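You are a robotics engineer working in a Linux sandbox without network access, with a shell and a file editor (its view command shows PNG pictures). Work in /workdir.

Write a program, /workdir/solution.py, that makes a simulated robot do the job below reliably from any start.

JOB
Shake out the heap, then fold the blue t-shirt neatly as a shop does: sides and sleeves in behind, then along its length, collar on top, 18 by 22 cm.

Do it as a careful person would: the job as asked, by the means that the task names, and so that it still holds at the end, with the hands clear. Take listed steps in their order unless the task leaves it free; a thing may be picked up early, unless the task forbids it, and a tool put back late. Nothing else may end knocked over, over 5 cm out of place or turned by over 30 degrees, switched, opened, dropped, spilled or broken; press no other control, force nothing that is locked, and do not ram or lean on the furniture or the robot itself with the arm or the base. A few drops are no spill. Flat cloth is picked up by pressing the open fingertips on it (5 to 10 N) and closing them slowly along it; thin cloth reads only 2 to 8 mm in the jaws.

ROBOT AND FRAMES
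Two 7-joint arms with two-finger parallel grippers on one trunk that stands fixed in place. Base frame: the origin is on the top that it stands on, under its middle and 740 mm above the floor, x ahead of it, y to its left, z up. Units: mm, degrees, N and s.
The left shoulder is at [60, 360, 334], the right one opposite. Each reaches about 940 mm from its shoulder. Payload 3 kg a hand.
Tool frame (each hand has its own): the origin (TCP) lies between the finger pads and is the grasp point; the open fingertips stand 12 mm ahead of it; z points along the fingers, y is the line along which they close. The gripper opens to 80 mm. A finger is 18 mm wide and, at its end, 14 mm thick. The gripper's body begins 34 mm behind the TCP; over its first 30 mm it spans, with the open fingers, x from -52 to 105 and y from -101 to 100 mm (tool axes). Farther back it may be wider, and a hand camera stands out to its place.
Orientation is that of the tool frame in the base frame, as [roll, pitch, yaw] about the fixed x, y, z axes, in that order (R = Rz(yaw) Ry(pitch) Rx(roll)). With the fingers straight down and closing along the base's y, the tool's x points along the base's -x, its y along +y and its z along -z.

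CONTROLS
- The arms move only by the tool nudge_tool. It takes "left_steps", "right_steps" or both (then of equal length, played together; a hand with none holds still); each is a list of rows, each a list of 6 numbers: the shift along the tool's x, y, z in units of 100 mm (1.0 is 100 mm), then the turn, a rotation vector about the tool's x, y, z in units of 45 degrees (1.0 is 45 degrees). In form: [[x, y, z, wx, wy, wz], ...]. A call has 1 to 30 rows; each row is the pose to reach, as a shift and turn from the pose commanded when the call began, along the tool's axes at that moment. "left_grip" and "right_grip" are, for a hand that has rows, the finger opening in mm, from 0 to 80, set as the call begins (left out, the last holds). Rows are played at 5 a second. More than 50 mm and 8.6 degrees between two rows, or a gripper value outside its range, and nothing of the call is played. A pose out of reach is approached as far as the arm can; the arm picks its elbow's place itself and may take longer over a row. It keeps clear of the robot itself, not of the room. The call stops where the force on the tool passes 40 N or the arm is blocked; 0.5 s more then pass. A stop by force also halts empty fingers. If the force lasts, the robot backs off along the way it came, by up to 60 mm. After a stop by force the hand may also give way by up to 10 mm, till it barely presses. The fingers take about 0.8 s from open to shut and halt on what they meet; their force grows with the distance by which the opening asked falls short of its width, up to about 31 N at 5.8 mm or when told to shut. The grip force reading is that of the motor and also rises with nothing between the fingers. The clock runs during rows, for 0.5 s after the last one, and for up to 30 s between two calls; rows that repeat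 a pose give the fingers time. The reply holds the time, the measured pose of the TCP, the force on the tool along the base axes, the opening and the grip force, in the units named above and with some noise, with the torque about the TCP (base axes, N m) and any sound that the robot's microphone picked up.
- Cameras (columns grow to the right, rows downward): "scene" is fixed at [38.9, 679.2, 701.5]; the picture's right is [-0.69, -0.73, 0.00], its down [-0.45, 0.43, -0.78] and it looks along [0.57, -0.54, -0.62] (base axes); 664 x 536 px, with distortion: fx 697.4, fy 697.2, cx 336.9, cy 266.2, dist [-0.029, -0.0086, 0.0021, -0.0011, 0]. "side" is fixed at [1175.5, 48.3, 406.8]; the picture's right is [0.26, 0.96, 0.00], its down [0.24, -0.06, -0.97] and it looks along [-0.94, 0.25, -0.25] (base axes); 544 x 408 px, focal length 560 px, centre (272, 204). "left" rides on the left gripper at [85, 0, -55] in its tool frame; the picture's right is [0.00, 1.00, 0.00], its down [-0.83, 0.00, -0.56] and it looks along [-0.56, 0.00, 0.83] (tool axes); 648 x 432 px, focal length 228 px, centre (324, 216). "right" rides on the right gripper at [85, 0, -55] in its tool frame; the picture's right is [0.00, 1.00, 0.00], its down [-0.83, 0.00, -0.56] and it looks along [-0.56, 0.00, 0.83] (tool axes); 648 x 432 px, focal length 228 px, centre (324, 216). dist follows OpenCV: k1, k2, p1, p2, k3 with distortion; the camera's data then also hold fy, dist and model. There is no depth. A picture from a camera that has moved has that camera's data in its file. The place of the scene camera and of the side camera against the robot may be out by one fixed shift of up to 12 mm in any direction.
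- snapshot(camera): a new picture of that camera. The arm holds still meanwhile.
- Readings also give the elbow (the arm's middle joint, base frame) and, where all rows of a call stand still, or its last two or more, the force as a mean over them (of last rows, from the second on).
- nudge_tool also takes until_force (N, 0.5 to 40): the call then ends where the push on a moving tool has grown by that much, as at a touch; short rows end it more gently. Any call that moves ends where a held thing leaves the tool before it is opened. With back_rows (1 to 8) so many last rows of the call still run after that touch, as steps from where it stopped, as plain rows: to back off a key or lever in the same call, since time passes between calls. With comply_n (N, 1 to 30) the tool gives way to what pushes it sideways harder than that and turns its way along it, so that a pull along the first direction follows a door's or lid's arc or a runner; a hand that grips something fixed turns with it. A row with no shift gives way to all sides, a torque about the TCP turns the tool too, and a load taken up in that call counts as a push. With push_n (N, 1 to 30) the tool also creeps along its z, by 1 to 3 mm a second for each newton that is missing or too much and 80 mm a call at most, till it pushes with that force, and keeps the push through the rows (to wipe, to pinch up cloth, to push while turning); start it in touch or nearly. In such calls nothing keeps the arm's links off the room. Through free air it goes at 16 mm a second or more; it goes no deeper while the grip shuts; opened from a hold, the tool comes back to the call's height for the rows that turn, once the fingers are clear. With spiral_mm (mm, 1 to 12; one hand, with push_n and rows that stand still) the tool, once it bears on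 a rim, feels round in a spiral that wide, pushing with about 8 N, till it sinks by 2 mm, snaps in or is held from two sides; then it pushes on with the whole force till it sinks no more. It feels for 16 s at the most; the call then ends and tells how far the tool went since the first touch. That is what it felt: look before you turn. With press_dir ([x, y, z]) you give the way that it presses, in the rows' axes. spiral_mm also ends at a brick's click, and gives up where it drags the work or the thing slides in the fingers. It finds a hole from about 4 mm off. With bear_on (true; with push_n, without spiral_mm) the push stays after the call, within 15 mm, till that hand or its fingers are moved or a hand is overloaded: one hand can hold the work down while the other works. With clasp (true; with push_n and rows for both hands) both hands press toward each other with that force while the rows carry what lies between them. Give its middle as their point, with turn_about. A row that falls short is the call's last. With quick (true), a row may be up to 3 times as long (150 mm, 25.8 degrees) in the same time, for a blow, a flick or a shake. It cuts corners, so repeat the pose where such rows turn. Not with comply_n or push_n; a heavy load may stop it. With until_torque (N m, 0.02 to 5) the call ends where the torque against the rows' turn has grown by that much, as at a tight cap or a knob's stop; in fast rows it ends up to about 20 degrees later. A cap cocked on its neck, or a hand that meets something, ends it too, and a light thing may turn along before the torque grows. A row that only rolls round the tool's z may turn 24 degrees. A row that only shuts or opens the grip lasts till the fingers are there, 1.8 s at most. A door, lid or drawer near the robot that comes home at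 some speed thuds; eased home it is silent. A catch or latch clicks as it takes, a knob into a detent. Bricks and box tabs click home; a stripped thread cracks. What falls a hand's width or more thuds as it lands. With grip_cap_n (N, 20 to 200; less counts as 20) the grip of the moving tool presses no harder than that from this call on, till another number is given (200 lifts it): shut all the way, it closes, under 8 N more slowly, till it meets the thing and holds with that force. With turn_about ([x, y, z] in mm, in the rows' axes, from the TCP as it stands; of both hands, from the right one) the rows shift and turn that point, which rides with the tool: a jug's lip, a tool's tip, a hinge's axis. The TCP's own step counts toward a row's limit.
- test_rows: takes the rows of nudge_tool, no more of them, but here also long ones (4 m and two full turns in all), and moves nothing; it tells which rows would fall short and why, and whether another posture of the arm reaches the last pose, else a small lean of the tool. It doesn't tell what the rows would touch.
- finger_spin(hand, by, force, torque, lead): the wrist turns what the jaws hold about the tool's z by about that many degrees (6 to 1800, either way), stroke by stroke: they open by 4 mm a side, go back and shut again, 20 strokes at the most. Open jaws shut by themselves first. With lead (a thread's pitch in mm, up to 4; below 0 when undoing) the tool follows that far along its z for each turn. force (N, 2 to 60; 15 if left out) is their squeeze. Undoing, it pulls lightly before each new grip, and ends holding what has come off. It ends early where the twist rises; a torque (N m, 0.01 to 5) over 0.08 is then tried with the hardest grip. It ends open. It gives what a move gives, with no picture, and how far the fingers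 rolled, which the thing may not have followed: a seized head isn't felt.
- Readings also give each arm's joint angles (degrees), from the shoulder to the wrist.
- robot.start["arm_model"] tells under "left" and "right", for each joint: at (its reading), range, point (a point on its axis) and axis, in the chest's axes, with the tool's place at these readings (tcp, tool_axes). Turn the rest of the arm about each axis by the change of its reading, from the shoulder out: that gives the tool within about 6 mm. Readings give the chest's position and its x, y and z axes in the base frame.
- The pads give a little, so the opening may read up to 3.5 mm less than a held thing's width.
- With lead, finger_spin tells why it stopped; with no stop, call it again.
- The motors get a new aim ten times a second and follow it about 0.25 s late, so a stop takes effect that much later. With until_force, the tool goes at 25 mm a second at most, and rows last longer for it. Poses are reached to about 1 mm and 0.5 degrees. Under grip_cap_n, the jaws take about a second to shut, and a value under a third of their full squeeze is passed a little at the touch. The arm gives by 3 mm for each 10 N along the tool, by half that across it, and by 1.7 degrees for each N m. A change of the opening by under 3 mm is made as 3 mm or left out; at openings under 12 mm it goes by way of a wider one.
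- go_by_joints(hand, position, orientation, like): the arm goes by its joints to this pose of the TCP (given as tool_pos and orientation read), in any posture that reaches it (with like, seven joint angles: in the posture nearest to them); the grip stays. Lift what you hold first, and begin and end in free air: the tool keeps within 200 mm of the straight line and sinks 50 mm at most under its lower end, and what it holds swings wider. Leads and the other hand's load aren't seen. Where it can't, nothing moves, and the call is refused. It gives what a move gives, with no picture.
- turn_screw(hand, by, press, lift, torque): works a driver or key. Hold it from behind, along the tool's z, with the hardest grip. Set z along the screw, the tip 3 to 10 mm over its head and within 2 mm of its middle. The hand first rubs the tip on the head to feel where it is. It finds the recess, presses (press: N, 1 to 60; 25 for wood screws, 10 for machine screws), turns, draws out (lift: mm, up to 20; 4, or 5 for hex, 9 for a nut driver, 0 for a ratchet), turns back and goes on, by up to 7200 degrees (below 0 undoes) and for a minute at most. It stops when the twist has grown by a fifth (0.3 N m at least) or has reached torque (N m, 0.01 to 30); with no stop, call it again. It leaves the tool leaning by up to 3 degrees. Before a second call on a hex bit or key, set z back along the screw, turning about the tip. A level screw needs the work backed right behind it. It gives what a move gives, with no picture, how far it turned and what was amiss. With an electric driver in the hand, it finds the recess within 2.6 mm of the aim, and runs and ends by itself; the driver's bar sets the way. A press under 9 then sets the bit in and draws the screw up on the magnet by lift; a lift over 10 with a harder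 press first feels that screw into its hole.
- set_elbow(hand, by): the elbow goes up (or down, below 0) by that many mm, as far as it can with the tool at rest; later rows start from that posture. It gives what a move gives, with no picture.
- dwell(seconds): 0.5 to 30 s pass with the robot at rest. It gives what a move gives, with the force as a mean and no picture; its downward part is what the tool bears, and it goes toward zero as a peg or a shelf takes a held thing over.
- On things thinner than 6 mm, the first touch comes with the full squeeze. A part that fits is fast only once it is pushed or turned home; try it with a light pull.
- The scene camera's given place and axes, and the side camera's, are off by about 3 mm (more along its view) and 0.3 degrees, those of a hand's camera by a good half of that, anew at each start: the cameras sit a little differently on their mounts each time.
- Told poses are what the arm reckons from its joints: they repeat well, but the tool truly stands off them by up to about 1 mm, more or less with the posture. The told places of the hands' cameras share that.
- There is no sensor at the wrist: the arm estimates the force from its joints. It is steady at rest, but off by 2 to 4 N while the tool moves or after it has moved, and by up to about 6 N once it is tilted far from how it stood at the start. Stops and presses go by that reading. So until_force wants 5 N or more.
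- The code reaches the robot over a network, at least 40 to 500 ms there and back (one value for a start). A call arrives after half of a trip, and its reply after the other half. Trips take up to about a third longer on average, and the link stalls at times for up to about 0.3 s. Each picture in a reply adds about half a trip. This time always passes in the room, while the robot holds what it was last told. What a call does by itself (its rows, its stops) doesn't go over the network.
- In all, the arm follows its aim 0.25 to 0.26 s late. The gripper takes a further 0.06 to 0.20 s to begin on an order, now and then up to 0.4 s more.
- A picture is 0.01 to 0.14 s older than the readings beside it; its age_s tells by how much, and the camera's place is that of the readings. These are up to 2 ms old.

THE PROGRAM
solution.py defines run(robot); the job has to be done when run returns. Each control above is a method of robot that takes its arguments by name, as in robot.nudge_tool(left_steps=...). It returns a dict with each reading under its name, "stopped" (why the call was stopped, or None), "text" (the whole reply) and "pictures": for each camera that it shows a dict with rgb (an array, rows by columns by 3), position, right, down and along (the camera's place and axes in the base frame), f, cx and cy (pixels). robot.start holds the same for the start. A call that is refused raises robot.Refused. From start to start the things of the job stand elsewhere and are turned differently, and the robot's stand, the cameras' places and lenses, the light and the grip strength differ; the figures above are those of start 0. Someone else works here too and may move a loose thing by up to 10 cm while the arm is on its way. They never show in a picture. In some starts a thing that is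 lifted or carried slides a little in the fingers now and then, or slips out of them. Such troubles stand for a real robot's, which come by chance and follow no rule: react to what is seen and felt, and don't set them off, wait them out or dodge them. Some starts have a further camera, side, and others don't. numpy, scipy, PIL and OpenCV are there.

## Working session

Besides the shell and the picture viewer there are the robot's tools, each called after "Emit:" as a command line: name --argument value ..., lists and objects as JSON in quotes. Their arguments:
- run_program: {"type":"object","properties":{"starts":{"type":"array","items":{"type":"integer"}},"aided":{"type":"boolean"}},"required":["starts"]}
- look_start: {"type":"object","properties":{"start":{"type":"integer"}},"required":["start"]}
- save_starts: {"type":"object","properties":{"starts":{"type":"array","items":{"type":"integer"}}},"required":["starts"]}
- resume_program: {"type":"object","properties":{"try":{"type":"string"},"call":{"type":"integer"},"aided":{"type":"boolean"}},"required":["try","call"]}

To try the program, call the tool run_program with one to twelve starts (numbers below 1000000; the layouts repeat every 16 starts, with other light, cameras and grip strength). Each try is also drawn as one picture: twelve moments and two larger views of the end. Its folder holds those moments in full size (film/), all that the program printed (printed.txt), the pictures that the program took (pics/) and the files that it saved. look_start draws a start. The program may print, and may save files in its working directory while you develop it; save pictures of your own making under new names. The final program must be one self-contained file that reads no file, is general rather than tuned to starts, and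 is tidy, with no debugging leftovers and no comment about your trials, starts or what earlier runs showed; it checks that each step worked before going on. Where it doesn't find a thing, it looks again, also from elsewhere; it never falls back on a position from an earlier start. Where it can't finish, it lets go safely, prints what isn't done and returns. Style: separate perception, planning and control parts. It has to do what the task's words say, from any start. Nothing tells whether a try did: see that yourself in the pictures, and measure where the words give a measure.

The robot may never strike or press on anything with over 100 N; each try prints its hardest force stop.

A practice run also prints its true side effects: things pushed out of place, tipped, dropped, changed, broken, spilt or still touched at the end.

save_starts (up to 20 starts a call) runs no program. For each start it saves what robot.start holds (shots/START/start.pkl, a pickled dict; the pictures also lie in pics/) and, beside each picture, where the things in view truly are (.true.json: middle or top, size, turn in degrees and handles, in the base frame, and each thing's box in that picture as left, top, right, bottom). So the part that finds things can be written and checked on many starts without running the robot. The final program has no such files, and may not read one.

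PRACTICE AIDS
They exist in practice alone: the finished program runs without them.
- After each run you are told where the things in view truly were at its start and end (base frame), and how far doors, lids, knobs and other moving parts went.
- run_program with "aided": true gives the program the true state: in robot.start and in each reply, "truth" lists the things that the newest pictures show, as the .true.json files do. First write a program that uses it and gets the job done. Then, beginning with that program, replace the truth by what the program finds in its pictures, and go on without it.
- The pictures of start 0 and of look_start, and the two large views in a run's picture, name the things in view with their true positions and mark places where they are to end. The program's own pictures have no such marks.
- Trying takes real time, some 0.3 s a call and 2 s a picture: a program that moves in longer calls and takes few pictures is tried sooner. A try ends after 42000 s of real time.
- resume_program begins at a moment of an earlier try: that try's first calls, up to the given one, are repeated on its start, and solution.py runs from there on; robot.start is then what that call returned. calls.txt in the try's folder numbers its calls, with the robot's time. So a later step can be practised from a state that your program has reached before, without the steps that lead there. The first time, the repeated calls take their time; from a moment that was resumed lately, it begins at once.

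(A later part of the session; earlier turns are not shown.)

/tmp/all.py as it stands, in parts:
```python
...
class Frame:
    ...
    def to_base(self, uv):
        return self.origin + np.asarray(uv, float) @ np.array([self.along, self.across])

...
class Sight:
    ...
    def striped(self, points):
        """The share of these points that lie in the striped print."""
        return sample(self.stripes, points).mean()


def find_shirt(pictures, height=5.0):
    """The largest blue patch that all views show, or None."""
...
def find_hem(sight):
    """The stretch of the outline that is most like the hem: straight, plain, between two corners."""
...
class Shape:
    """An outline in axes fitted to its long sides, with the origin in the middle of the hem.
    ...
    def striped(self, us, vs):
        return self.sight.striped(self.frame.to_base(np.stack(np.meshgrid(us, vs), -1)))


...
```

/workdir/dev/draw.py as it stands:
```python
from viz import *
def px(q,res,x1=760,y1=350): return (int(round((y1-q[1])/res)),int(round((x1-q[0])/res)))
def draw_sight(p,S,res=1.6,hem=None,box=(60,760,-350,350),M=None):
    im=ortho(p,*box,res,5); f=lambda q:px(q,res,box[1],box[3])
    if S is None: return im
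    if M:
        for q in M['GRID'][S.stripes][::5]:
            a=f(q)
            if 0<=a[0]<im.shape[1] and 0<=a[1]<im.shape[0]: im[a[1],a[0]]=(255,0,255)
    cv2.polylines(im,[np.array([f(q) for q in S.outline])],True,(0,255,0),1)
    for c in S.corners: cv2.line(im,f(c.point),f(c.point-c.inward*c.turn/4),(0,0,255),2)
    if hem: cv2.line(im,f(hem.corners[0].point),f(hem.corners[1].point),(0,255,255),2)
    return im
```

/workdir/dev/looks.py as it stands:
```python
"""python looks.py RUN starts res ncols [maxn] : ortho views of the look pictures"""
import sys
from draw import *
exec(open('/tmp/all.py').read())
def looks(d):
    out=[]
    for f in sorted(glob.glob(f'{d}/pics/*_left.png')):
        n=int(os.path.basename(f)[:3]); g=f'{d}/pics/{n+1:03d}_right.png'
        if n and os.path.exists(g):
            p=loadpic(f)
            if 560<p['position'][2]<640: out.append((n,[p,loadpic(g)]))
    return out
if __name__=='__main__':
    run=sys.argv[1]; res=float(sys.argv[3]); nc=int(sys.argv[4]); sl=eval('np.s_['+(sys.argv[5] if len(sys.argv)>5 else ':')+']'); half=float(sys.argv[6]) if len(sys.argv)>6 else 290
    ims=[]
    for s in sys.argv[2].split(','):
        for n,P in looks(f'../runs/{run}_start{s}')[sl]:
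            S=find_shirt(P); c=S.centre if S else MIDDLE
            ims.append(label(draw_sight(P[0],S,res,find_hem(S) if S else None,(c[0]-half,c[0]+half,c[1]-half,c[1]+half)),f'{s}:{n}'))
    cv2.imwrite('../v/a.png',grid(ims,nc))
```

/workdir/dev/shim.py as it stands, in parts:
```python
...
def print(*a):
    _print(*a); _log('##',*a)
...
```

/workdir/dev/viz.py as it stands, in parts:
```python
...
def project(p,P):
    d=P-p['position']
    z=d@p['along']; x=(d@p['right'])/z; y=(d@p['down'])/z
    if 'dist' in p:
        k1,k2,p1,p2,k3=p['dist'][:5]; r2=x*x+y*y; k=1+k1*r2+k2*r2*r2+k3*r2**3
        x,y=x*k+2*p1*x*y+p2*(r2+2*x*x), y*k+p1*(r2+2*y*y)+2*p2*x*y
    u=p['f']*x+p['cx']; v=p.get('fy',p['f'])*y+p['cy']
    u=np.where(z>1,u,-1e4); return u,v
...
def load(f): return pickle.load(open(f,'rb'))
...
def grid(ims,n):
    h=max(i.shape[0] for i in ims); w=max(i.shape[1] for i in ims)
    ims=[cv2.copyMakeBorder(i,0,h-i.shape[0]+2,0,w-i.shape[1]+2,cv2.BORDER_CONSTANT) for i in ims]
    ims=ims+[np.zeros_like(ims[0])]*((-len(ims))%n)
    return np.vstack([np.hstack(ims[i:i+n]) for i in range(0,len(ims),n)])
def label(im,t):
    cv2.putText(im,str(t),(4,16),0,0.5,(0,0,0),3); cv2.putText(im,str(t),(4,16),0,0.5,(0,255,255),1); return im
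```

```bash
cd /workdir/dev; cat kin.py; cat fake2.py; cat chk.py
```

```text
import numpy as np
SIDE = {"left": 1.0, "right": -1.0}
UP = np.array([0.0, 0.0, 1.0])

def unit(v):
    return v / np.maximum(np.linalg.norm(v, axis=-1, keepdims=True), 1e-9)

def dot(a, b):
    return (a * b).sum(-1)

ARM_RADII = np.array([65, 65, 55, 55, 60, 55, 50, 32, 32, 32, 24, 30.0])
BODY = np.array([[0, 0, 30, 55], [25, 0, 100, 45], [-40, 0, 220, 25], [-65, 0, 340, 25], [-100, 0, 480, 25]]
                + [[60, y, z, 75] for y in (-360, 360) for z in (40, 140, 240, 334)], float)
def gaps(a, ra, b, rb):
    return (np.linalg.norm(a[..., :, None, :] - b[..., None, :, :], axis=-1) - ra[:, None] - rb).min((-1, -2))

def posture(hand, p, R):
    S = np.array([60.0, 360.0 * SIDE[hand], 334.0])
    x, y, z = R[..., 0], R[..., 1], R[..., 2]
    head = p - 207.0 * z
    ahead = unit((head - S) * [1, 1, 0])
    fore = np.zeros_like(ahead)
    for _ in range(3):
        lean = fore + 0.8 * ahead
        out = unit(lean - dot(lean, z)[..., None] * z)
        W = head - 88.0 * out
        span = np.linalg.norm(W - S, axis=-1)
        line = unit(W - S)
        d = np.clip(span, 200.0, 715.0)[..., None]
        a = (326.6 ** 2 - 392.8 ** 2 + d * d) / (2 * d)
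        rise = unit(UP - line[..., 2:] * line)
        E = S + a * line + np.sqrt(326.6 ** 2 - a * a) * rise
        limb = unit(W - E)
        fore = unit(limb - 0.215 * np.cross(np.cross(line, rise), limb))
    bend = np.degrees(np.arctan2(dot(fore, out), dot(fore, z)))
    twist = (-SIDE[hand] * np.degrees(np.arctan2(dot(out, y), -dot(out, x))) + 225) % 360 - 225
    balls = np.stack([(S + E) / 2, E, E + (W - E) / 3, E + (W - E) * 2 / 3, W, head, p - 130 * z,
                      p - 66 * z, p - 66 * z + 72 * y, p - 66 * z - 72 * y, p + 88 * x - 57 * z, p - 15 * z], -2)
    body = gaps(balls[..., 3:, :], ARM_RADII[3:], BODY[:, :3], BODY[:, 3])
    return balls, dict(near=span - 212, far=715 - span, bend=bend + 33, tw1=twist + 209, tw2=119 - twist, body=body)
"""kinematic stand-in with synthetic pictures"""
import sys,pickle,json,time,glob
import numpy as np,cv2
from scipy.spatial.transform import Rotation as Ro
sys.path.insert(0,'/tmp'); import all as A
from viz import load,grid,label
rng=np.random.default_rng(0)
NOISE=[cv2.GaussianBlur(rng.normal(size=(1500,1500)).astype('f4'),(0,0),s) for s in (2,3)]; NOISE=[n/n.std() for n in NOISE]
G=A.GRID
def poly(frame,pts):
    m=np.zeros(G.shape[:2],np.uint8); q=(frame.to_base(pts)-G[0,0])/2
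    cv2.fillPoly(m,[np.round(q[:,::-1]).astype(np.int32)],1); return m>0
def sym(p): return [(u,v) for u,v in p]+[(u,-v) for u,v in p[::-1]]
class Fake:
    class Refused(Exception): pass
    def __init__(s,n,flip=False):
        s.start=pickle.load(open(f'/workdir/shots/{n}/start.pkl','rb')); s.st={k:v for k,v in s.start.items() if k!='pictures'}
        tabs=pickle.load(open('/workdir/dev/tabs.pkl','rb')); o,a,l,h=tabs.get(n,tabs[5]); h=h.copy()
        if n==8: l=np.array([-1400,-1400]);h=np.array([530,1400]);a=np.array([1.,0])
        s.table=A.Table(A.Frame(o,a),l-10,h+10)
        T=json.load(open(f'/workdir/shots/{n}/pics/000_scene.true.json'))['things'][0]
        s.tips=np.array(T['own_corners'][2:],float)[:,:2]; s.heap(); s.stage=0; s.flip=flip; s.held={}; s.min=99; s.ims=[]
    def heap(s):
        d=s.tips[0]-s.tips[1]; L=np.linalg.norm(d)/2+12; fr=A.Frame(s.tips.mean(0),A.unit(d))
        s.top=poly(fr,sym([(-L,0),(-L+45,45),(-40,80),(40,80),(L-45,45),(L,0)]))*1; s.top[poly(fr,sym([(-55,55),(55,55)]))]=2; s.bot=s.top.copy()
    def nudge_tool(s,**a):
        path={}
        for i,h in enumerate(A.NAME):
            R=Ro.from_euler('xyz',s.st[h+'_orientation'],degrees=True); p=np.array(s.st[h+'_tool_pos'])
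            if h+'_steps' in a:
                r=np.array(a[h+'_steps'],float); assert len(r)<=30
                if 'until_force' in a and s.stage==0:
                    w=np.linalg.norm(np.array(s.w0[0])-s.w0[1]); r=r[:max(1,int((430-w)/2/np.linalg.norm(r[0,:3]*100)))]
                f=3 if a.get('quick') else 1; n=len(r)
                d=np.diff(np.vstack([np.zeros(6),r]),axis=0); assert np.linalg.norm(d[:,:3],axis=1).max()<=0.5*f, d
                Q=Ro.from_rotvec(np.vstack([np.zeros(3),r[:,3:]*45]),degrees=True); assert np.degrees((Q[:-1].inv()*Q[1:]).magnitude()).max()<=8.6*f
                P=p+R.apply(r[:,:3]*100); RR=R*Q[1:]
                s.st[h+'_tool_pos']=P[-1].round(1).tolist(); s.st[h+'_orientation']=RR[-1].as_euler('xyz',degrees=True).tolist()
            else: P=p[None]; RR=Ro.concatenate([R])
            e=Ro.from_matrix(RR.as_matrix()@A.FINGERS_DOWN).as_euler('xyz',degrees=True)
            path[i]=np.column_stack([P,A.unwound(i,P,e[:,2]),-e[:,1],e[:,0]])
        sl=A.stance_slack(path[0],path[1])
        if sl.min()<0: k=sl.argmin(); print('     low slack',round(sl.min()),path[0][min(k,len(path[0])-1)].round(),path[1][min(k,len(path[1])-1)].round())
        s.w0=[s.st[h+'_tool_pos'] for h in A.NAME]
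        rel={}
        for h in A.NAME:
            g=a.get(h+'_grip'); p=np.array(s.st[h+'_tool_pos'][:2])
            if g==0: s.st[h+'_finger_gap']=3.0*bool(A.sample(s.top,p)); s.held[h]=p
            elif g: 
                s.st[h+'_finger_gap']=g
                if h in s.held: rel[h]=(s.held.pop(h),p)
        if a.get('quick'): s.hang=np.mean(s.w0,0)[:2]
        if rel: s.released(rel)
        s.st['clock']+=0.2*n+0.7; s.st['stopped']='force' if 'until_force' in a and s.stage==0 else None
        return dict(s.st,pictures={})
    def released(s,rel):
        a=np.array([v[0] for v in rel.values()]); b=np.array([v[1] for v in rel.values()])
        if s.stage==0 and len(rel)==1:
            k=A.norm(s.tips-a[0]).argmin(); s.tips[k]+=b[0]-a[0]; s.heap()
        elif s.stage==0:
            u=A.unit(s.hang-b.mean(0)); fr=A.Frame(b.mean(0)+u*255,-u)
            s.top=poly(fr,sym([(0,153),(225,158),(245,200),(258,215),(270,150)]))*1
            if s.flip: s.top[poly(fr,sym([(35,153),(265,153)]))]=2
            s.fr=fr; s.stage=1
        elif s.stage==1:
            u=A.unit(s.hang-b.mean(0)); fr=A.Frame(b.mean(0)-u*15,u)
            same=np.sign(s.fr.from_base(a[0])[1])==np.sign(fr.from_base(b[0])[1]); assert same!=s.flip
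            s.top=poly(fr,sym([(0,153),(260,160),(265,195),(340,205),(395,165),(435,50),(420,25)]))*1
            s.bot=s.top.copy(); s.bot[poly(fr,sym([(35,153),(385,153)]))]=2; s.stage=2
        else:
            d=A.unit((b-a).mean(0)); m=(a+b).mean(0)/2; k=(G-m)@d; M=G-2*k[...,None]*d
            t,bo=A.sample(s.top,M),A.sample(s.bot,M); keep=k>0
            s.top,s.bot=np.where(keep,np.where(bo>0,bo,s.top),0),np.where(keep,np.where(s.bot>0,s.bot,t),0)
    def snapshot(s,camera):
        R=Ro.from_euler('xyz',s.st[camera+'_orientation'],degrees=True); pos=s.st[camera+'_tool_pos']+R.apply([85,0,-55])
        p=dict(position=pos,right=R.apply([0,1,0]),down=R.apply([-.829,0,-.559]),along=R.apply([-.559,0,.829]),f=228,cx=324,cy=216)
        c,r=np.meshgrid(np.arange(648),np.arange(432)); ray=p['along']+((c-324)/228)[...,None]*p['right']+((r-216)/228)[...,None]*p['down']
        hit=lambda z:(pos+ray*((z-pos[2])/np.minimum(ray[...,2],-.01))[...,None])[...,:2]
        tex=lambda k,q,sc:NOISE[k][(q[...,0]/sc).astype(int)%1500,(q[...,1]/sc).astype(int)%1500][...,None]
        q=hit(0); im=np.where((s.table.margin(q)>0)[...,None],np.array([170,135,90])*(1+.03*tex(0,q,2)),np.array([170,150,120])*(1+.15*tex(1,hit(-740),6)))
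        q=hit(5); k=A.sample(s.top,q)*(q[...,0]>5); im[k>0]=(60,85,150); im[(k==2)&((q[...,0]+q[...,1]*.3)%20<9)]=(220,220,220)
        p['rgb']=np.clip(cv2.GaussianBlur(im,(0,0),.7)+rng.normal(size=im.shape)*1.5,0,255).astype(np.uint8)
        return dict(stopped=None,pictures={camera:p})
if __name__=='__main__':
    for x in sys.argv[1:]:
        print('=====',x); f=Fake(int(x.rstrip('f')),x.endswith('f')); t=time.time(); A.run(f); print('  clock',round(f.st['clock']),'cpu',round(time.time()-t))
exec(open('base.py').read())
from kin import *
import re,collections
park={'left':(np.array([400,200,300.]),-45,0),'right':(np.array([400,-200,300.]),45,0)}
rec=[]
for s in (3,11,9,14,2,6):
    for G,r in pickle.load(open(f'../runs/006_start{s}/reach.pkl','rb')):
        G2={**park,**G}; B={};M={}
        for h,(p,yw,t) in G2.items():
            B[h],m=posture(h,p,down(yw,t))
            if h in G:
                for k,v in m.items(): M[k]=min(M.get(k,1e9),float(v))
        M['other']=float(gaps(B['left'],ARM_RADII,B['right'],ARM_RADII))
        t=r['text']; why='ok' if t.startswith('every') else re.search(r'\(row \d: ([^;(]*)',t).group(1).strip()+(' |alt' if 'another posture' in t else '')
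        rec.append((why,M,G,t))
for k,edges in dict(near=[-999,0,15,30,50,80,999],far=[-999,0,10,25,50,999],body=[-999,-20,0,15,30,50,999],other=[-999,-20,0,15,30,50,80,999],tw1=[-999,0,15,30,999],tw2=[-999,0,15,30,999],bend=[-99,0,20,33,45,60,999]).items():
    th=dict(near=30,far=15,body=25,other=40,tw1=15,tw2=15,bend=10)
    print(k)
    for a,b in zip(edges,edges[1:]):
        c=collections.Counter(w for w,M,G,t in rec if a<=M[k]<b and all(M[j]>th[j] for j in th if j!=k))
        print('  ',a,b,dict(c))
n=0
for w,M,G,t in rec:
    if w!='ok' and all(M[j]>th[j] for j in th) and n<22: n+=1; print({h:(g[0].round().tolist(),round(g[1]),round(g[2])) for h,g in G.items()},t[:5],t[28:110])
```

```bash
cd /workdir/dev; python - <<'E'
import pickle,collections,re
c=collections.Counter(); ex={}
for s in (3,11,9,14,2,6):
    for G,r in pickle.load(open(f'../runs/006_start{s}/reach.pkl','rb')):
        t=r['text']; k=re.sub(r'[-\d.]+','#',t); c[k]+=1; ex[k]=r
for k,n in c.most_common(14): print(n,ex[k]['text'][:420]); 
print(ex[c.most_common(3)[2][0]])
import numpy as np
st=pickle.load(open('../shots/0/start.pkl','rb')); print(st.keys()); 
for j in st['arm_model']['left']['joints'] if 'joints' in st['arm_model']['left'] else [st['arm_model']['left']]: print(j)
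print({k:v for k,v in st['arm_model']['left'].items() if k!='joints'})
E
sed -n 8,40p ../runs/008_start57/log.txt | cut -c1-130; sed -n 12,22p ../runs/008_start50/log.txt | cut -c1-130
```

```text
1068 every row is in reach
50 left hand would fall short: row 2, 3 (row 2: joint 2, 4 at its end (1 is at the shoulder); short by 112.0 mm and 16.0 degrees; another posture of the arm reaches the last pose)
36 right hand would fall short: row 2, 3 (row 2: joint 2, 4 at its end (1 is at the shoulder); short by 85.0 mm and 27.0 degrees; another posture of the arm reaches the last pose)
35 left hand would fall short: row 2 (row 2: the arm would meet the other arm; short by 96.0 mm and 12.0 degrees; another posture of the arm reaches the last pose)
32 left hand would fall short: row 2, 3 (row 2: the arm would meet the other arm; short by 33.0 mm and 5.0 degrees; no clear posture reaches the last pose from here)
31 right hand would fall short: row 2, 3 (row 2: the arm would meet the other arm; short by 27.0 mm and 2.0 degrees; another posture of the arm reaches the last pose)
24 right hand would fall short: row 2, 3 (row 2: the arm would meet the other arm; short by 111.0 mm and 24.0 degrees; no clear posture reaches the last pose from here)
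21 left hand would fall short: row 2, 3 (row 2: the arm would meet the other arm; short by 7.0 mm and 2.0 degrees; another posture of the arm reaches the last pose)
17 right hand would fall short: row 2, 3 (row 2: joint 2, 4 at its end (1 is at the shoulder); short by 21.0 mm and 3.0 degrees; no clear posture reaches the last pose from here; it does with the tool turned by [-5.0, -14.0, -2.0] degrees about the base axes)
16 right hand would fall short: row 2, 3 (row 2: the arm would meet the robot's body; short by 28.0 mm and 2.0 degrees; another posture of the arm reaches the last pose)
15 right hand would fall short: row 2, 3 (row 2: the arm would meet the other arm; short by 95.0 mm and 22.0 degrees; no clear posture reaches the last pose from here; it does with the tool turned by [30.0, 2.0, 0.0] degrees about the base axes)
15 left hand would fall short: row 2, 3 (row 2: joint 4 at its end (1 is at the shoulder); short by 41.0 mm and 17.0 degrees; another posture of the arm reaches the last pose)
13 right hand would fall short: row 2, 3 (row 2: the arm would meet the robot's body; short by 35.0 mm and 3.0 degrees; no clear posture reaches the last pose from here; it does with the tool turned by [-11.0, -9.0, -5.0] degrees about the base axes)
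11 left hand would fall short: row 2 (row 2: the arm would meet the robot's body; short by 3.0 mm and 1.0 degrees; no clear posture reaches the last pose from here; it does with the tool turned by [-3.0, 14.0, -4.0] degrees about the base axes)
{'stopped': None, 'text': 'right hand would fall short: row 2, 3 (row 2: joint 2, 4 at its end (1 is at the shoulder); short by 85.0 mm and 27.0 degrees; another posture of the arm reaches the last pose)', 'right hand would fall short': 'row 2, 3 (row 2: joint 2, 4 at its end (1 is at the shoulder); short by 85.0 mm and 27.0 degrees; another posture of the arm reaches the last pose)'}
dict_keys(['stopped', 'text', 'clock', 'left_tool_pos', 'left_orientation', 'left_ft_force', 'left_ft_torque', 'left_finger_gap', 'left_gripper_force', 'left_joint angles', 'left_elbow', 'right_tool_pos', 'right_orientation', 'right_ft_force', 'right_ft_torque', 'right_finger_gap', 'right_gripper_force', 'right_joint angles', 'right_elbow', 'chest position', 'chest axes', 'pictures', 'arm_model'])
{'at': [-22.76, -26.79, -2.32, 139.74, -1.14, 67.04, -24.4], 'range': [[-164.0, 164.0], [-99.0, 99.0], [-164.0, 164.0], [6.0, 174.0], [-164.0, 164.0], [-33.0, 179.0], [-209.0, 119.0]], 'point': [[60.0, 360.0, 0.0], [60.0, 360.0, 0.0], [-71.3, 304.9, 282.1], [-4.8, 336.4, 319.3], [345.9, 497.2, 245.4], [345.9, 497.2, 245.4], [426.0, 533.6, 138.4]], 'axis': [[0.0, 0.0, -1.0], [-0.3869, 0.9221, 0.0], [0.4156, 0.1744, -0.8927], [-0.4199, 0.9074, -0.0182], [-0.8386, -0.3802, 0.3902], [-0.4129, 0.9108, 0.0], [0.0001, 0.0, 1.0]], 'slides': [False, False, False, False, False, False, False], 'tcp': [426.0, 533.6, 38.4], 'tool_axes': [[-1.0, 0.0002, 0.0001], [0.0002, 1.0, 0.0], [-0.0001, 0.0, -1.0]]}
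{'at': [-22.76, -26.79, -2.32, 139.74, -1.14, 67.04, -24.4], 'range': [[-164.0, 164.0], [-99.0, 99.0], [-164.0, 164.0], [6.0, 174.0], [-164.0, 164.0], [-33.0, 179.0], [-209.0, 119.0]], 'point': [[60.0, 360.0, 0.0], [60.0, 360.0, 0.0], [-71.3, 304.9, 282.1], [-4.8, 336.4, 319.3], [345.9, 497.2, 245.4], [345.9, 497.2, 245.4], [426.0, 533.6, 138.4]], 'axis': [[0.0, 0.0, -1.0], [-0.3869, 0.9221, 0.0], [0.4156, 0.1744, -0.8927], [-0.4199, 0.9074, -0.0182], [-0.8386, -0.3802, 0.3902], [-0.4129, 0.9108, 0.0], [0.0001, 0.0, 1.0]], 'slides': [False, False, False, False, False, False, False], 'tcp': [426.0, 533.6, 38.4], 'tool_axes': [[-1.0, 0.0002, 0.0001], [0.0002, 1.0, 0.0], [-0.0001, 0.0, -1.0]]}
7 t25.5 w34845 l=16 lgrip=40 r=16 rgrip=40 L[252, 105, 150] F[3, 0, 1] g40.0 R[360, -74, 150] F[-1, -1, -1] g40.0  | [[378, 14, 1]
8 tNone w34847 camera=left  | [[378, 14, 1], [306, 5, 1], [249, 107, 1], [355, -68, 1]] [215, 30, 5] 0.21 111.0
9 tNone w34849 camera=right  | [[378, 14, 1], [306, 5, 1], [249, 107, 1], [355, -68, 1]] [215, 30, 5] 0.21 111.0
10 t27.9 w34862 l=5 lgrip=40 r=5 rgrip=40 L[252, 104, 27] F[1, 0, 0] g40.0 R[360, -74, 28] F[0, -1, -1] g40.0  | [[378, 14, 1], [3
11 t29.4 w34893 push_n=8.0 l=4 r=4 L[252, 105, 20] F[1, -1, 1] g40.0 R[360, -74, 16] F[-1, -2, 3] g39.9  | [[378, 14, 1], [306, 5,
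12 t35.1 w35127 push_n=8.0 l=1 lgrip=0 r=1 rgrip=0 L[252, 104, 15] F[1, 0, 9] g4.0 R[361, -73, 16] F[0, -2, 8] g3.7  | [[378, 13, 
13 t38.7 w35224 l=14 r=14 L[240, 102, 468] F[2, 1, -1] g3.8 R[241, -108, 466] F[-1, -2, -1] g3.7  | [[193, -104, 136], [251, 114, 
14 t45.5 w35383 until_force=5.5 l=9 r=9 L[238, 244, 467] F[2, -3, 0] g3.8 R[243, -250, 467] F[0, 1, 0] g3.7 STOP stopped in row 8 
15 t46.4 w35403 l=1 r=1 L[239, 231, 467] F[1, 0, 1] g3.8 R[243, -237, 467] F[0, 0, 0] g3.7  | [[246, -131, 159], [245, 161, 177], 
16 t48.7 w35450 quick=True l=8 r=8 L[238, 231, 398] F[3, -1, 1] g3.8 R[242, -237, 397] F[-1, -1, 0] g3.7  | [[246, -139, 85], [246
17 t52.4 w35527 l=15 r=15 L[512, 236, 27] F[0, -1, 0] g3.8 R[520, -231, 27] F[0, -1, 0] g3.7  | [[253, -141, 2], [269, 167, 3], [5
18 t53.7 w35553 l=1 lgrip=32 r=1 rgrip=32 L[512, 237, 27] F[0, -1, 0] g31.8 R[520, -232, 26] F[0, -1, 0] g31.7  | [[253, -141, 2],
19 t55.0 w35574 l=3 r=3 L[512, 236, 151] F[3, 0, -1] g31.8 R[519, -232, 151] F[1, -1, 0] g31.7  | [[253, -141, 2], [269, 167, 3], 
20 t58.1 w35582 l=12 r=12 L[437, 150, 521] F[2, 0, -2] g31.8 R[436, -151, 521] F[0, -2, 0] g31.7  | [[253, -141, 2], [269, 167, 3]
21 tNone w35584 camera=left  | [[253, -141, 2], [269, 167, 3], [519, 231, 7], [526, -222, 12]] [419, 3, 6] 0.64 25.0
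22 tNone w35585 camera=right  | [[253, -141, 2], [269, 167, 3], [519, 231, 7], [526, -222, 12]] [419, 3, 6] 0.64 25.0
## Shaking the shirt out by its hem
23 t64.5 w35602 l=22 lgrip=40 r=22 rgrip=40 L[296, 148, 180] F[3, -1, 2] g39.8 R[278, -128, 180] F[-1, -2, -1] g39.7  | [[253, -14
24 t65.6 w35606 l=2 lgrip=40 r=2 rgrip=40 L[284, 148, 150] F[3, -1, 1] g39.8 R[264, -125, 150] F[0, -1, 0] g39.7  | [[253, -141, 2
25 tNone w35608 camera=left  | [[253, -141, 2], [269, 167, 3], [519, 231, 7], [526, -222, 12]] [419, 3, 6] 0.64 25.0
26 tNone w35610 camera=right  | [[253, -141, 2], [269, 167, 3], [519, 231, 7], [526, -222, 12]] [419, 3, 6] 0.64 25.0
27 t68.0 w35621 l=5 lgrip=40 r=5 rgrip=40 L[284, 148, 26] F[1, -2, 2] g39.8 R[265, -125, 27] F[0, -2, 0] g39.7  | [[253, -141, 2],
28 t69.5 w35650 push_n=8.0 l=4 r=4 L[283, 147, 22] F[1, -3, 2] g39.8 R[263, -125, 17] F[-1, -2, 5] g39.5  | [[252, -143, 2], [269,
29 t71.8 w35697 push_n=8.0 l=1 lgrip=0 r=1 rgrip=0 L[283, 147, 20] F[2, -3, 6] g2.7 R[263, -123, 17] F[-1, 1, 7] g3.6  | [[247, -1
30 t76.3 w35780 l=19 r=19 L[175, 248, 557] F[3, 0, -2] g2.6 R[450, 252, 554] F[-1, -2, -2] g3.3  | [[455, 241, 538], [169, 238, 54
31 t79.1 w35823 quick=True l=8 r=8 L[175, 248, 487] F[3, 0, 0] g2.6 R[450, 252, 485] F[0, -2, -2] g3.3  | [[456, 241, 469], [170, 
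32 t83.2 w35887 l=17 r=17 L[180, -168, 28] F[2, 0, 1] g2.6 R[457, -164, 28] F[-2, 0, 1] g3.3  | [[459, -178, 13], [175, -179, 11],
33 t84.5 w35903 l=1 lgrip=32 r=1 rgrip=32 L[179, -168, 28] F[2, 0, 1] g31.6 R[458, -164, 28] F[0, 0, 0] g32.3  | [[468, -187, 2], 
34 t85.8 w35908 l=3 r=3 L[180, -167, 150] F[2, -1, -3] g31.6 R[455, -162, 149] F[0, -2, 0] g32.3  | [[468, -187, 2], [163, -182, 9
35 t86.9 w35911 l=22 r=22 L[203, -122, 197] F[2, -1, -1] g31.6 R[455, -162, 149] F[0, -1, 0] g32.3  | [[468, -187, 2], [163, -182,
36 t87.9 w35914 l=15 r=15 L[205, -118, 199] F[3, -1, -2] g31.6 R[448, -180, 168] F[0, 0, 0] g32.3  | [[468, -187, 2], [163, -182, 
## Not right yet: an arm fell short of its aim
37 t89.8 w35918 l=11 r=11 L[222, -83, 235] F[1, -1, 0] g31.6 R[433, -168, 232] F[0, 0, 1] g32.3  | [[468, -187, 2], [163, -182, 9]
11 t19.1 w34852 push_n=8.0 l=4 r=4 L[328, 95, 22] F[2, 0, 2] g40.0 R[341, -118, 18] F[0, 0, 0] g40.0  | [[396, -48, 1], [328, -22,
12 t24.6 w35036 push_n=8.0 l=1 lgrip=0 r=1 rgrip=0 L[328, 95, 16] F[0, 2, 8] g2.7 R[342, -117, 15] F[0, -1, 8] g3.6  | [[396, -49,
13 t28.0 w35147 l=14 r=14 L[359, 221, 467] F[1, 0, 0] g2.5 R[209, 68, 467] F[1, 0, -1] g3.4  | [[169, 128, 146], [317, 195, 144], 
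14 t35.3 w35283 until_force=5.5 l=9 r=9 L[470, 333, 467] F[-1, -2, 0] g2.5 R[98, -45, 466] F[3, 3, 0] g3.4 STOP stopped in row 9 (
15 t36.1 w35300 l=1 r=1 L[462, 325, 468] F[1, 0, 0] g2.5 R[106, -36, 466] F[1, 1, -1] g3.4  | [[187, 41, 176], [397, 246, 180], [4
16 t38.3 w35340 quick=True l=8 r=8 L[462, 325, 398] F[0, -1, -1] g2.5 R[106, -36, 396] F[1, 1, 0] g3.4  | [[181, 39, 105], [401, 2
17 t42.3 w35422 l=15 r=15 L[657, 126, 26] F[-1, -1, 2] g2.5 R[298, -230, 26] F[1, 1, -1] g3.4  | [[193, 36, 4], [411, 232, 2], [64
18 t43.5 w35449 l=1 lgrip=32 r=1 rgrip=32 L[657, 126, 26] F[0, -1, 1] g31.7 R[298, -231, 26] F[0, 0, 0] g32.6  | [[194, 18, 2], [4
19 t44.6 w35468 l=3 r=3 L[657, 127, 67] F[2, -1, 0] g31.7 R[298, -231, 53] F[0, 0, -1] g32.6  | [[194, 18, 2], [407, 235, 2], [639
## Setback: an arm fell short of its aim
20 t45.4 w35471 l=3 r=3 L[657, 127, 95] F[1, 0, 1] g31.7 R[298, -231, 53] F[0, 0, -1] g32.6  | [[194, 18, 2], [407, 235, 2], [639,
```

```bash
cd /workdir/runs; grep -n 'STOP' 008_start*/log.txt | grep -v until_force | cut -c1-260; echo; for s in 61 58; do grep -n 'lgrip=0\|rgrip=0' 008_start$s/log.txt | cut -c1-140; done
```

```text
008_start57/log.txt:74:68 t160.1 w36322 l=5 lgrip=40 r=5 rgrip=40 L[507, 227, 150] F[0, 0, 0] g39.8 R[148, 219, 151] F[-1, -2, 0] g39.9 STOP stopped in row 1 (left hand): the arm was blocked (arm near the other  | [[479, 202, 2], [301, 211, 41], [142, 215, 6],
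008_start57/log.txt:100:90 t208.7 w36584 l=21 r=21 L[508, 229, 63] F[2, 0, -2] g4.3 R[143, 220, 60] F[0, -2, 0] g3.2 STOP stopped in row 3 (right hand): the arm was blocked (arm near the robot | [[492, 201, 39], [303, 209, 40], [141, 220, 52], [470, 221, 11]] 
008_start58/log.txt:41:38 t83.4 w35854 push_n=8.0 l=4 r=4 L[259, 79, 16] F[0, -1, -2] g39.8 R[349, -171, 18] F[1, 1, 1] g39.8 STOP stopped in row 4 (left hand): the arm was blocked (forearm on the robo | [[346, -182, 2], [246, 98, 1], [444, 260, 3], [623, -163
008_start58/log.txt:42:39 t84.3 w35869 push_n=8.0 l=1 lgrip=0 r=1 rgrip=0 L[258, 79, 16] F[-1, -1, 0] g9.0 R[350, -170, 17] F[0, 2, 0] g9.5 STOP stopped in row 1 (left hand): the arm was blocked (forearm on the robo | [[340, -176, 1], [250, 82, 1], [444, 260, 
008_start58/log.txt:218:201 t403.8 w40124 push_n=8.0 l=1 lgrip=0 r=1 rgrip=0 L[253, 120, 16] F[0, 1, 1] g4.5 R[282, -148, 17] F[0, 1, 4] g3.1 STOP stopped in row 1 (left hand): the force on the tool passed its limit a | [[562, 124, 2], [544, -140, 12], [283, -
008_start61/log.txt:13:12 t35.8 w35053 push_n=8.0 l=1 lgrip=0 r=1 rgrip=0 L[347, 322, 16] F[-1, -4, 16] g2.7 R[466, 138, 15] F[2, 1, 0] g3.4 STOP stopped in row 1 (left hand): the force on the tool passed its limit a | [[480, 227, 1], [408, 216, 1], [346, 315,

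13:12 t35.8 w35053 push_n=8.0 l=1 lgrip=0 r=1 rgrip=0 L[347, 322, 16] F[-1, -4, 16] g2.7 R[466, 138, 15] F[2, 1, 0] g3.4 STOP stopped in row
31:29 t80.5 w35687 push_n=8.0 l=1 lgrip=0 r=1 rgrip=0 L[304, 142, 16] F[0, 1, 7] g2.5 R[302, -133, 15] F[-2, 0, 22] g2.9  | [[285, -133, 5],
47:44 t116.0 w36026 push_n=8.0 l=1 lgrip=0 r=1 rgrip=0 L[548, 296, 16] F[0, -1, 7] g2.1 R[444, -34, 14] F[1, -1, 8] g3.1  | [[290, 422, 2], 
60:56 t134.9 w36222 push_n=8.0 l=1 lgrip=0 r=1 rgrip=0 L[292, 403, 17] F[0, 1, 5] g2.3 R[144, 133, 19] F[2, 2, 8] g4.2  | [[298, 409, 1], [4
74:69 t163.0 w36559 push_n=8.0 l=1 lgrip=0 r=1 rgrip=0 L[325, -42, 19] F[-1, 0, 11] g1.9 R[204, 27, 14] F[0, -4, 16] g3.6  | [[411, 357, 17]
12:11 t25.3 w34979 push_n=8.0 l=1 lgrip=0 L[561, 379, 14] F[0, 0, 8] g4.8 R[351, -431, 430] F[-1, 0, 1] g40.0  | [[566, 476, 1], [496, 456, 
25:23 t51.4 w35401 push_n=8.0 l=1 lgrip=0 r=1 rgrip=0 L[416, 476, 14] F[-3, -1, 15] g3.9 R[575, 236, 15] F[-1, 1, 9] g3.9  | [[569, 477, 2],
42:39 t84.3 w35869 push_n=8.0 l=1 lgrip=0 r=1 rgrip=0 L[258, 79, 16] F[-1, -1, 0] g9.0 R[350, -170, 17] F[0, 2, 0] g9.5 STOP stopped in row 
60:56 t116.8 w36190 push_n=8.0 l=1 lgrip=0 r=1 rgrip=0 L[455, 211, 16] F[-2, 2, 8] g3.9 R[156, 39, 15] F[0, 2, 5] g4.2  | [[250, -206, 2], [
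75:70 t143.3 w36423 push_n=8.0 l=1 lgrip=0 r=1 rgrip=0 L[274, -200, 14] F[-2, 0, 8] g3.9 R[588, -93, 17] F[-2, 1, 7] g3.9  | [[252, -209, 4]
88:82 t162.6 w36632 push_n=8.0 l=1 lgrip=0 r=1 rgrip=0 L[548, 124, 16] F[-4, -1, 8] g3.1 R[583, -14, 17] F[-1, 0, 8] g2.8  | [[227, -110, 16
107:97 t192.5 w37036 push_n=8.0 r=1 rgrip=0 L[350, 429, 430] F[0, 1, 0] g39.5 R[247, -141, 17] F[-1, 1, 8] g2.5  | [[222, -107, 17], [208, -
121:110 t215.3 w37351 push_n=8.0 l=1 lgrip=0 r=1 rgrip=0 L[247, -105, 17] F[-2, 1, 8] g3.9 R[383, -144, 19] F[1, 0, 8] g4.2  | [[353, -143, 
138:126 t247.2 w37855 push_n=8.0 l=1 lgrip=0 r=1 rgrip=0 L[438, 159, 15] F[-2, 1, 10] g4.5 R[364, -67, 17] F[-1, 0, 7] g2.8  | [[543, 42, 45
156:143 t287.6 w38458 push_n=8.0 l=1 lgrip=0 r=1 rgrip=0 L[651, 9, 14] F[-2, 1, 8] g6.2 R[254, 9, 17] F[-1, 0, 8] g2.0  | [[574, 70, 1], [59
174:160 t323.1 w38944 push_n=8.0 l=1 lgrip=0 r=1 rgrip=0 L[197, 122, 15] F[1, 0, 10] g3.4 R[591, -14, 14] F[-2, 0, 9] g0.0  | [[600, -7, 1],
177:163 t327.9 w39051 push_n=8.0 r=1 rgrip=0 L[197, 122, 15] F[1, 0, 10] g3.4 R[586, -8, 14] F[-2, 1, 7] g0.0  | [[600, -6, 1], [569, 155, 6
180:166 t336.7 w39222 push_n=8.0 r=1 rgrip=0 L[197, 122, 15] F[1, 0, 10] g3.4 R[581, -4, 14] F[-2, 0, 8] g3.1  | [[592, -12, 1], [570, 154, 
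201:185 t373.1 w39691 push_n=8.0 l=1 lgrip=0 r=1 rgrip=0 L[356, 247, 12] F[-3, 0, 11] g3.9 R[120, 96, 17] F[1, 1, 9] g3.1  | [[176, 28, 2], 
218:201 t403.8 w40124 push_n=8.0 l=1 lgrip=0 r=1 rgrip=0 L[253, 120, 16] F[0, 1, 1] g4.5 R[282, -148, 17] F[0, 1, 4] g3.1 STOP stopped in ro
234:215 t430.6 w40449 push_n=8.0 l=1 lgrip=0 r=1 rgrip=0 L[540, 164, 14] F[-2, -4, 8] g4.5 R[566, -106, 17] F[-1, -2, 6] g2.0  | [[549, 165,
249:229 t457.5 w40770 push_n=8.0 l=1 lgrip=0 r=1 rgrip=0 L[608, -129, 14] F[-1, 0, 8] g3.4 R[303, -175, 18] F[0, 2, 8] g2.0  | [[628, 141, 2
263:242 t486.4 w41102 push_n=8.0 l=1 lgrip=0 r=1 rgrip=0 L[629, 129, 14] F[-3, -1, 9] g5.0 R[278, 188, 17] F[0, -1, 8] g3.1  | [[634, 128, 1
276:254 t507.7 w41395 push_n=8.0 l=1 lgrip=0 r=1 rgrip=0 L[234, 94, 16] F[0, -2, 8] g4.5 R[248, -46, 16] F[1, -2, 8] g4.2  | [[612, 29, 21],
```

```bash
cd /workdir/dev; cat > strips.py <<'E'
"""python strips.py RUN start:pic ... : outline in shirt axes"""
import sys
from looks import *
ims=[]
res=1.25
for a in sys.argv[2:]:
    s,n=a.split(':'); L=dict(looks(f'../runs/{sys.argv[1]}_start{s}')); ks=sorted(L); n=int(n); n=ks[n] if n<0 else n; P=L[n]
    S=find_shirt(P,5); d=S.outline-S.centre; ax=np.linalg.svd(d,full_matrices=False)[2][0]
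    if S.area>110000:
        h=find_hem(S); ax=h.frame.along if h else ax
    else:
        def plain(ax):
            sh=Shape(S,ax); return sh.striped(np.arange(30,110,4),np.arange(-80,81,4))-sh.striped(np.arange(sh.length-110,sh.length-30,4),np.arange(-80,81,4))
        if plain(ax)<plain(-ax): ax=-ax
    sh=Shape(S,ax)
    U,V=np.meshgrid(np.arange(470,-25,-res),np.arange(230,-230,-res),indexing='ij')
    q=sh.frame.to_base(np.stack([U,V],-1)); u,v=project(P[0],np.dstack([q,np.full(U.shape,5.)]))
    im=cv2.remap(P[0]['rgb'],u.astype('f4'),v.astype('f4'),cv2.INTER_LINEAR)[:,:,::-1].copy()
    for vv in (-90,90): cv2.line(im,(int((230-vv)/res),0),(int((230-vv)/res),im.shape[0]),(0,0,255),1)
    for uu in (0,435): cv2.line(im,(0,int((470-uu)/res)),(im.shape[1],int((470-uu)/res)),(0,0,255),1)
    cv2.polylines(im,[np.round(np.stack([(230-sh.points[:,1])/res,(470-sh.points[:,0])/res],-1)).astype(np.int32)],True,(0,255,0),1)
    ims.append(label(im,f'{s}:{n}'))
cv2.imwrite('../v/a.png',grid(ims,4))
E
python - <<'E'
import sys; sys.argv=['x']
from looks import *
for s in (61,58,56,51): print(s,[n for n,_ in looks(f'../runs/008_start{s}')])
E
grep -n '##' ../runs/008_start{58,56,51}/log.txt | cut -c1-90 | grep -n 'Fold\|measures'
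```

```text
61 [6, 27, 49, 64, 78, 95]
58 [6, 20, 41, 61, 78, 94, 109, 112, 125, 145, 163, 184, 208, 212, 229, 244, 259, 272, 286, 300]
56 [6, 20, 34, 58, 77, 91, 106, 123, 127, 143, 146, 161, 164, 182, 201, 204, 221, 224, 242, 245, 263, 266, 285, 288, 304, 318, 331, 345, 362]
51 [6, 27, 46, 65, 81, 99, 102, 125, 129, 137, 145, 154, 162, 170, 178, 186, 194, 202, 210]
4:../runs/008_start58/log.txt:53:## Folding a side in
5:../runs/008_start58/log.txt:68:## Folding a side in
6:../runs/008_start58/log.txt:82:## Folding the collar end over
8:../runs/008_start58/log.txt:97:## The folded shirt measures 172 by 191 mm
20:../runs/008_start58/log.txt:243:## Folding a side in
21:../runs/008_start58/log.txt:256:## Folding a side in
22:../runs/008_start58/log.txt:270:## Folding the collar end over
23:../runs/008_start58/log.txt:284:## The folded shirt measures 174 by 221 mm
29:../runs/008_start56/log.txt:65:## Folding a side in
30:../runs/008_start56/log.txt:78:## Folding a side in
31:../runs/008_start56/log.txt:91:## Folding the collar end over
33:../runs/008_start56/log.txt:111:## Folding the collar end over
34:../runs/008_start56/log.txt:126:## The folded shirt measures 184 by 205 mm
47:../runs/008_start56/log.txt:299:## Folding a side in
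48:../runs/008_start56/log.txt:312:## Folding a side in
49:../runs/008_start56/log.txt:326:## Folding the collar end over
50:../runs/008_start56/log.txt:343:## The folded shirt measures 174 by 202 mm
54:../runs/008_start51/log.txt:39:## Folding a side in
55:../runs/008_start51/log.txt:54:## Folding a side in
56:../runs/008_start51/log.txt:68:## Folding the collar end over
57:../runs/008_start51/log.txt:83:## The folded shirt measures 169 by 195 mm
```

```bash
cd /workdir/dev; python strips.py 008 61:49 61:64 61:78 58:94 58:286 56:91 56:345 51:81 56:58 58:259 51:46 56:106
```

```text
(no output)
```

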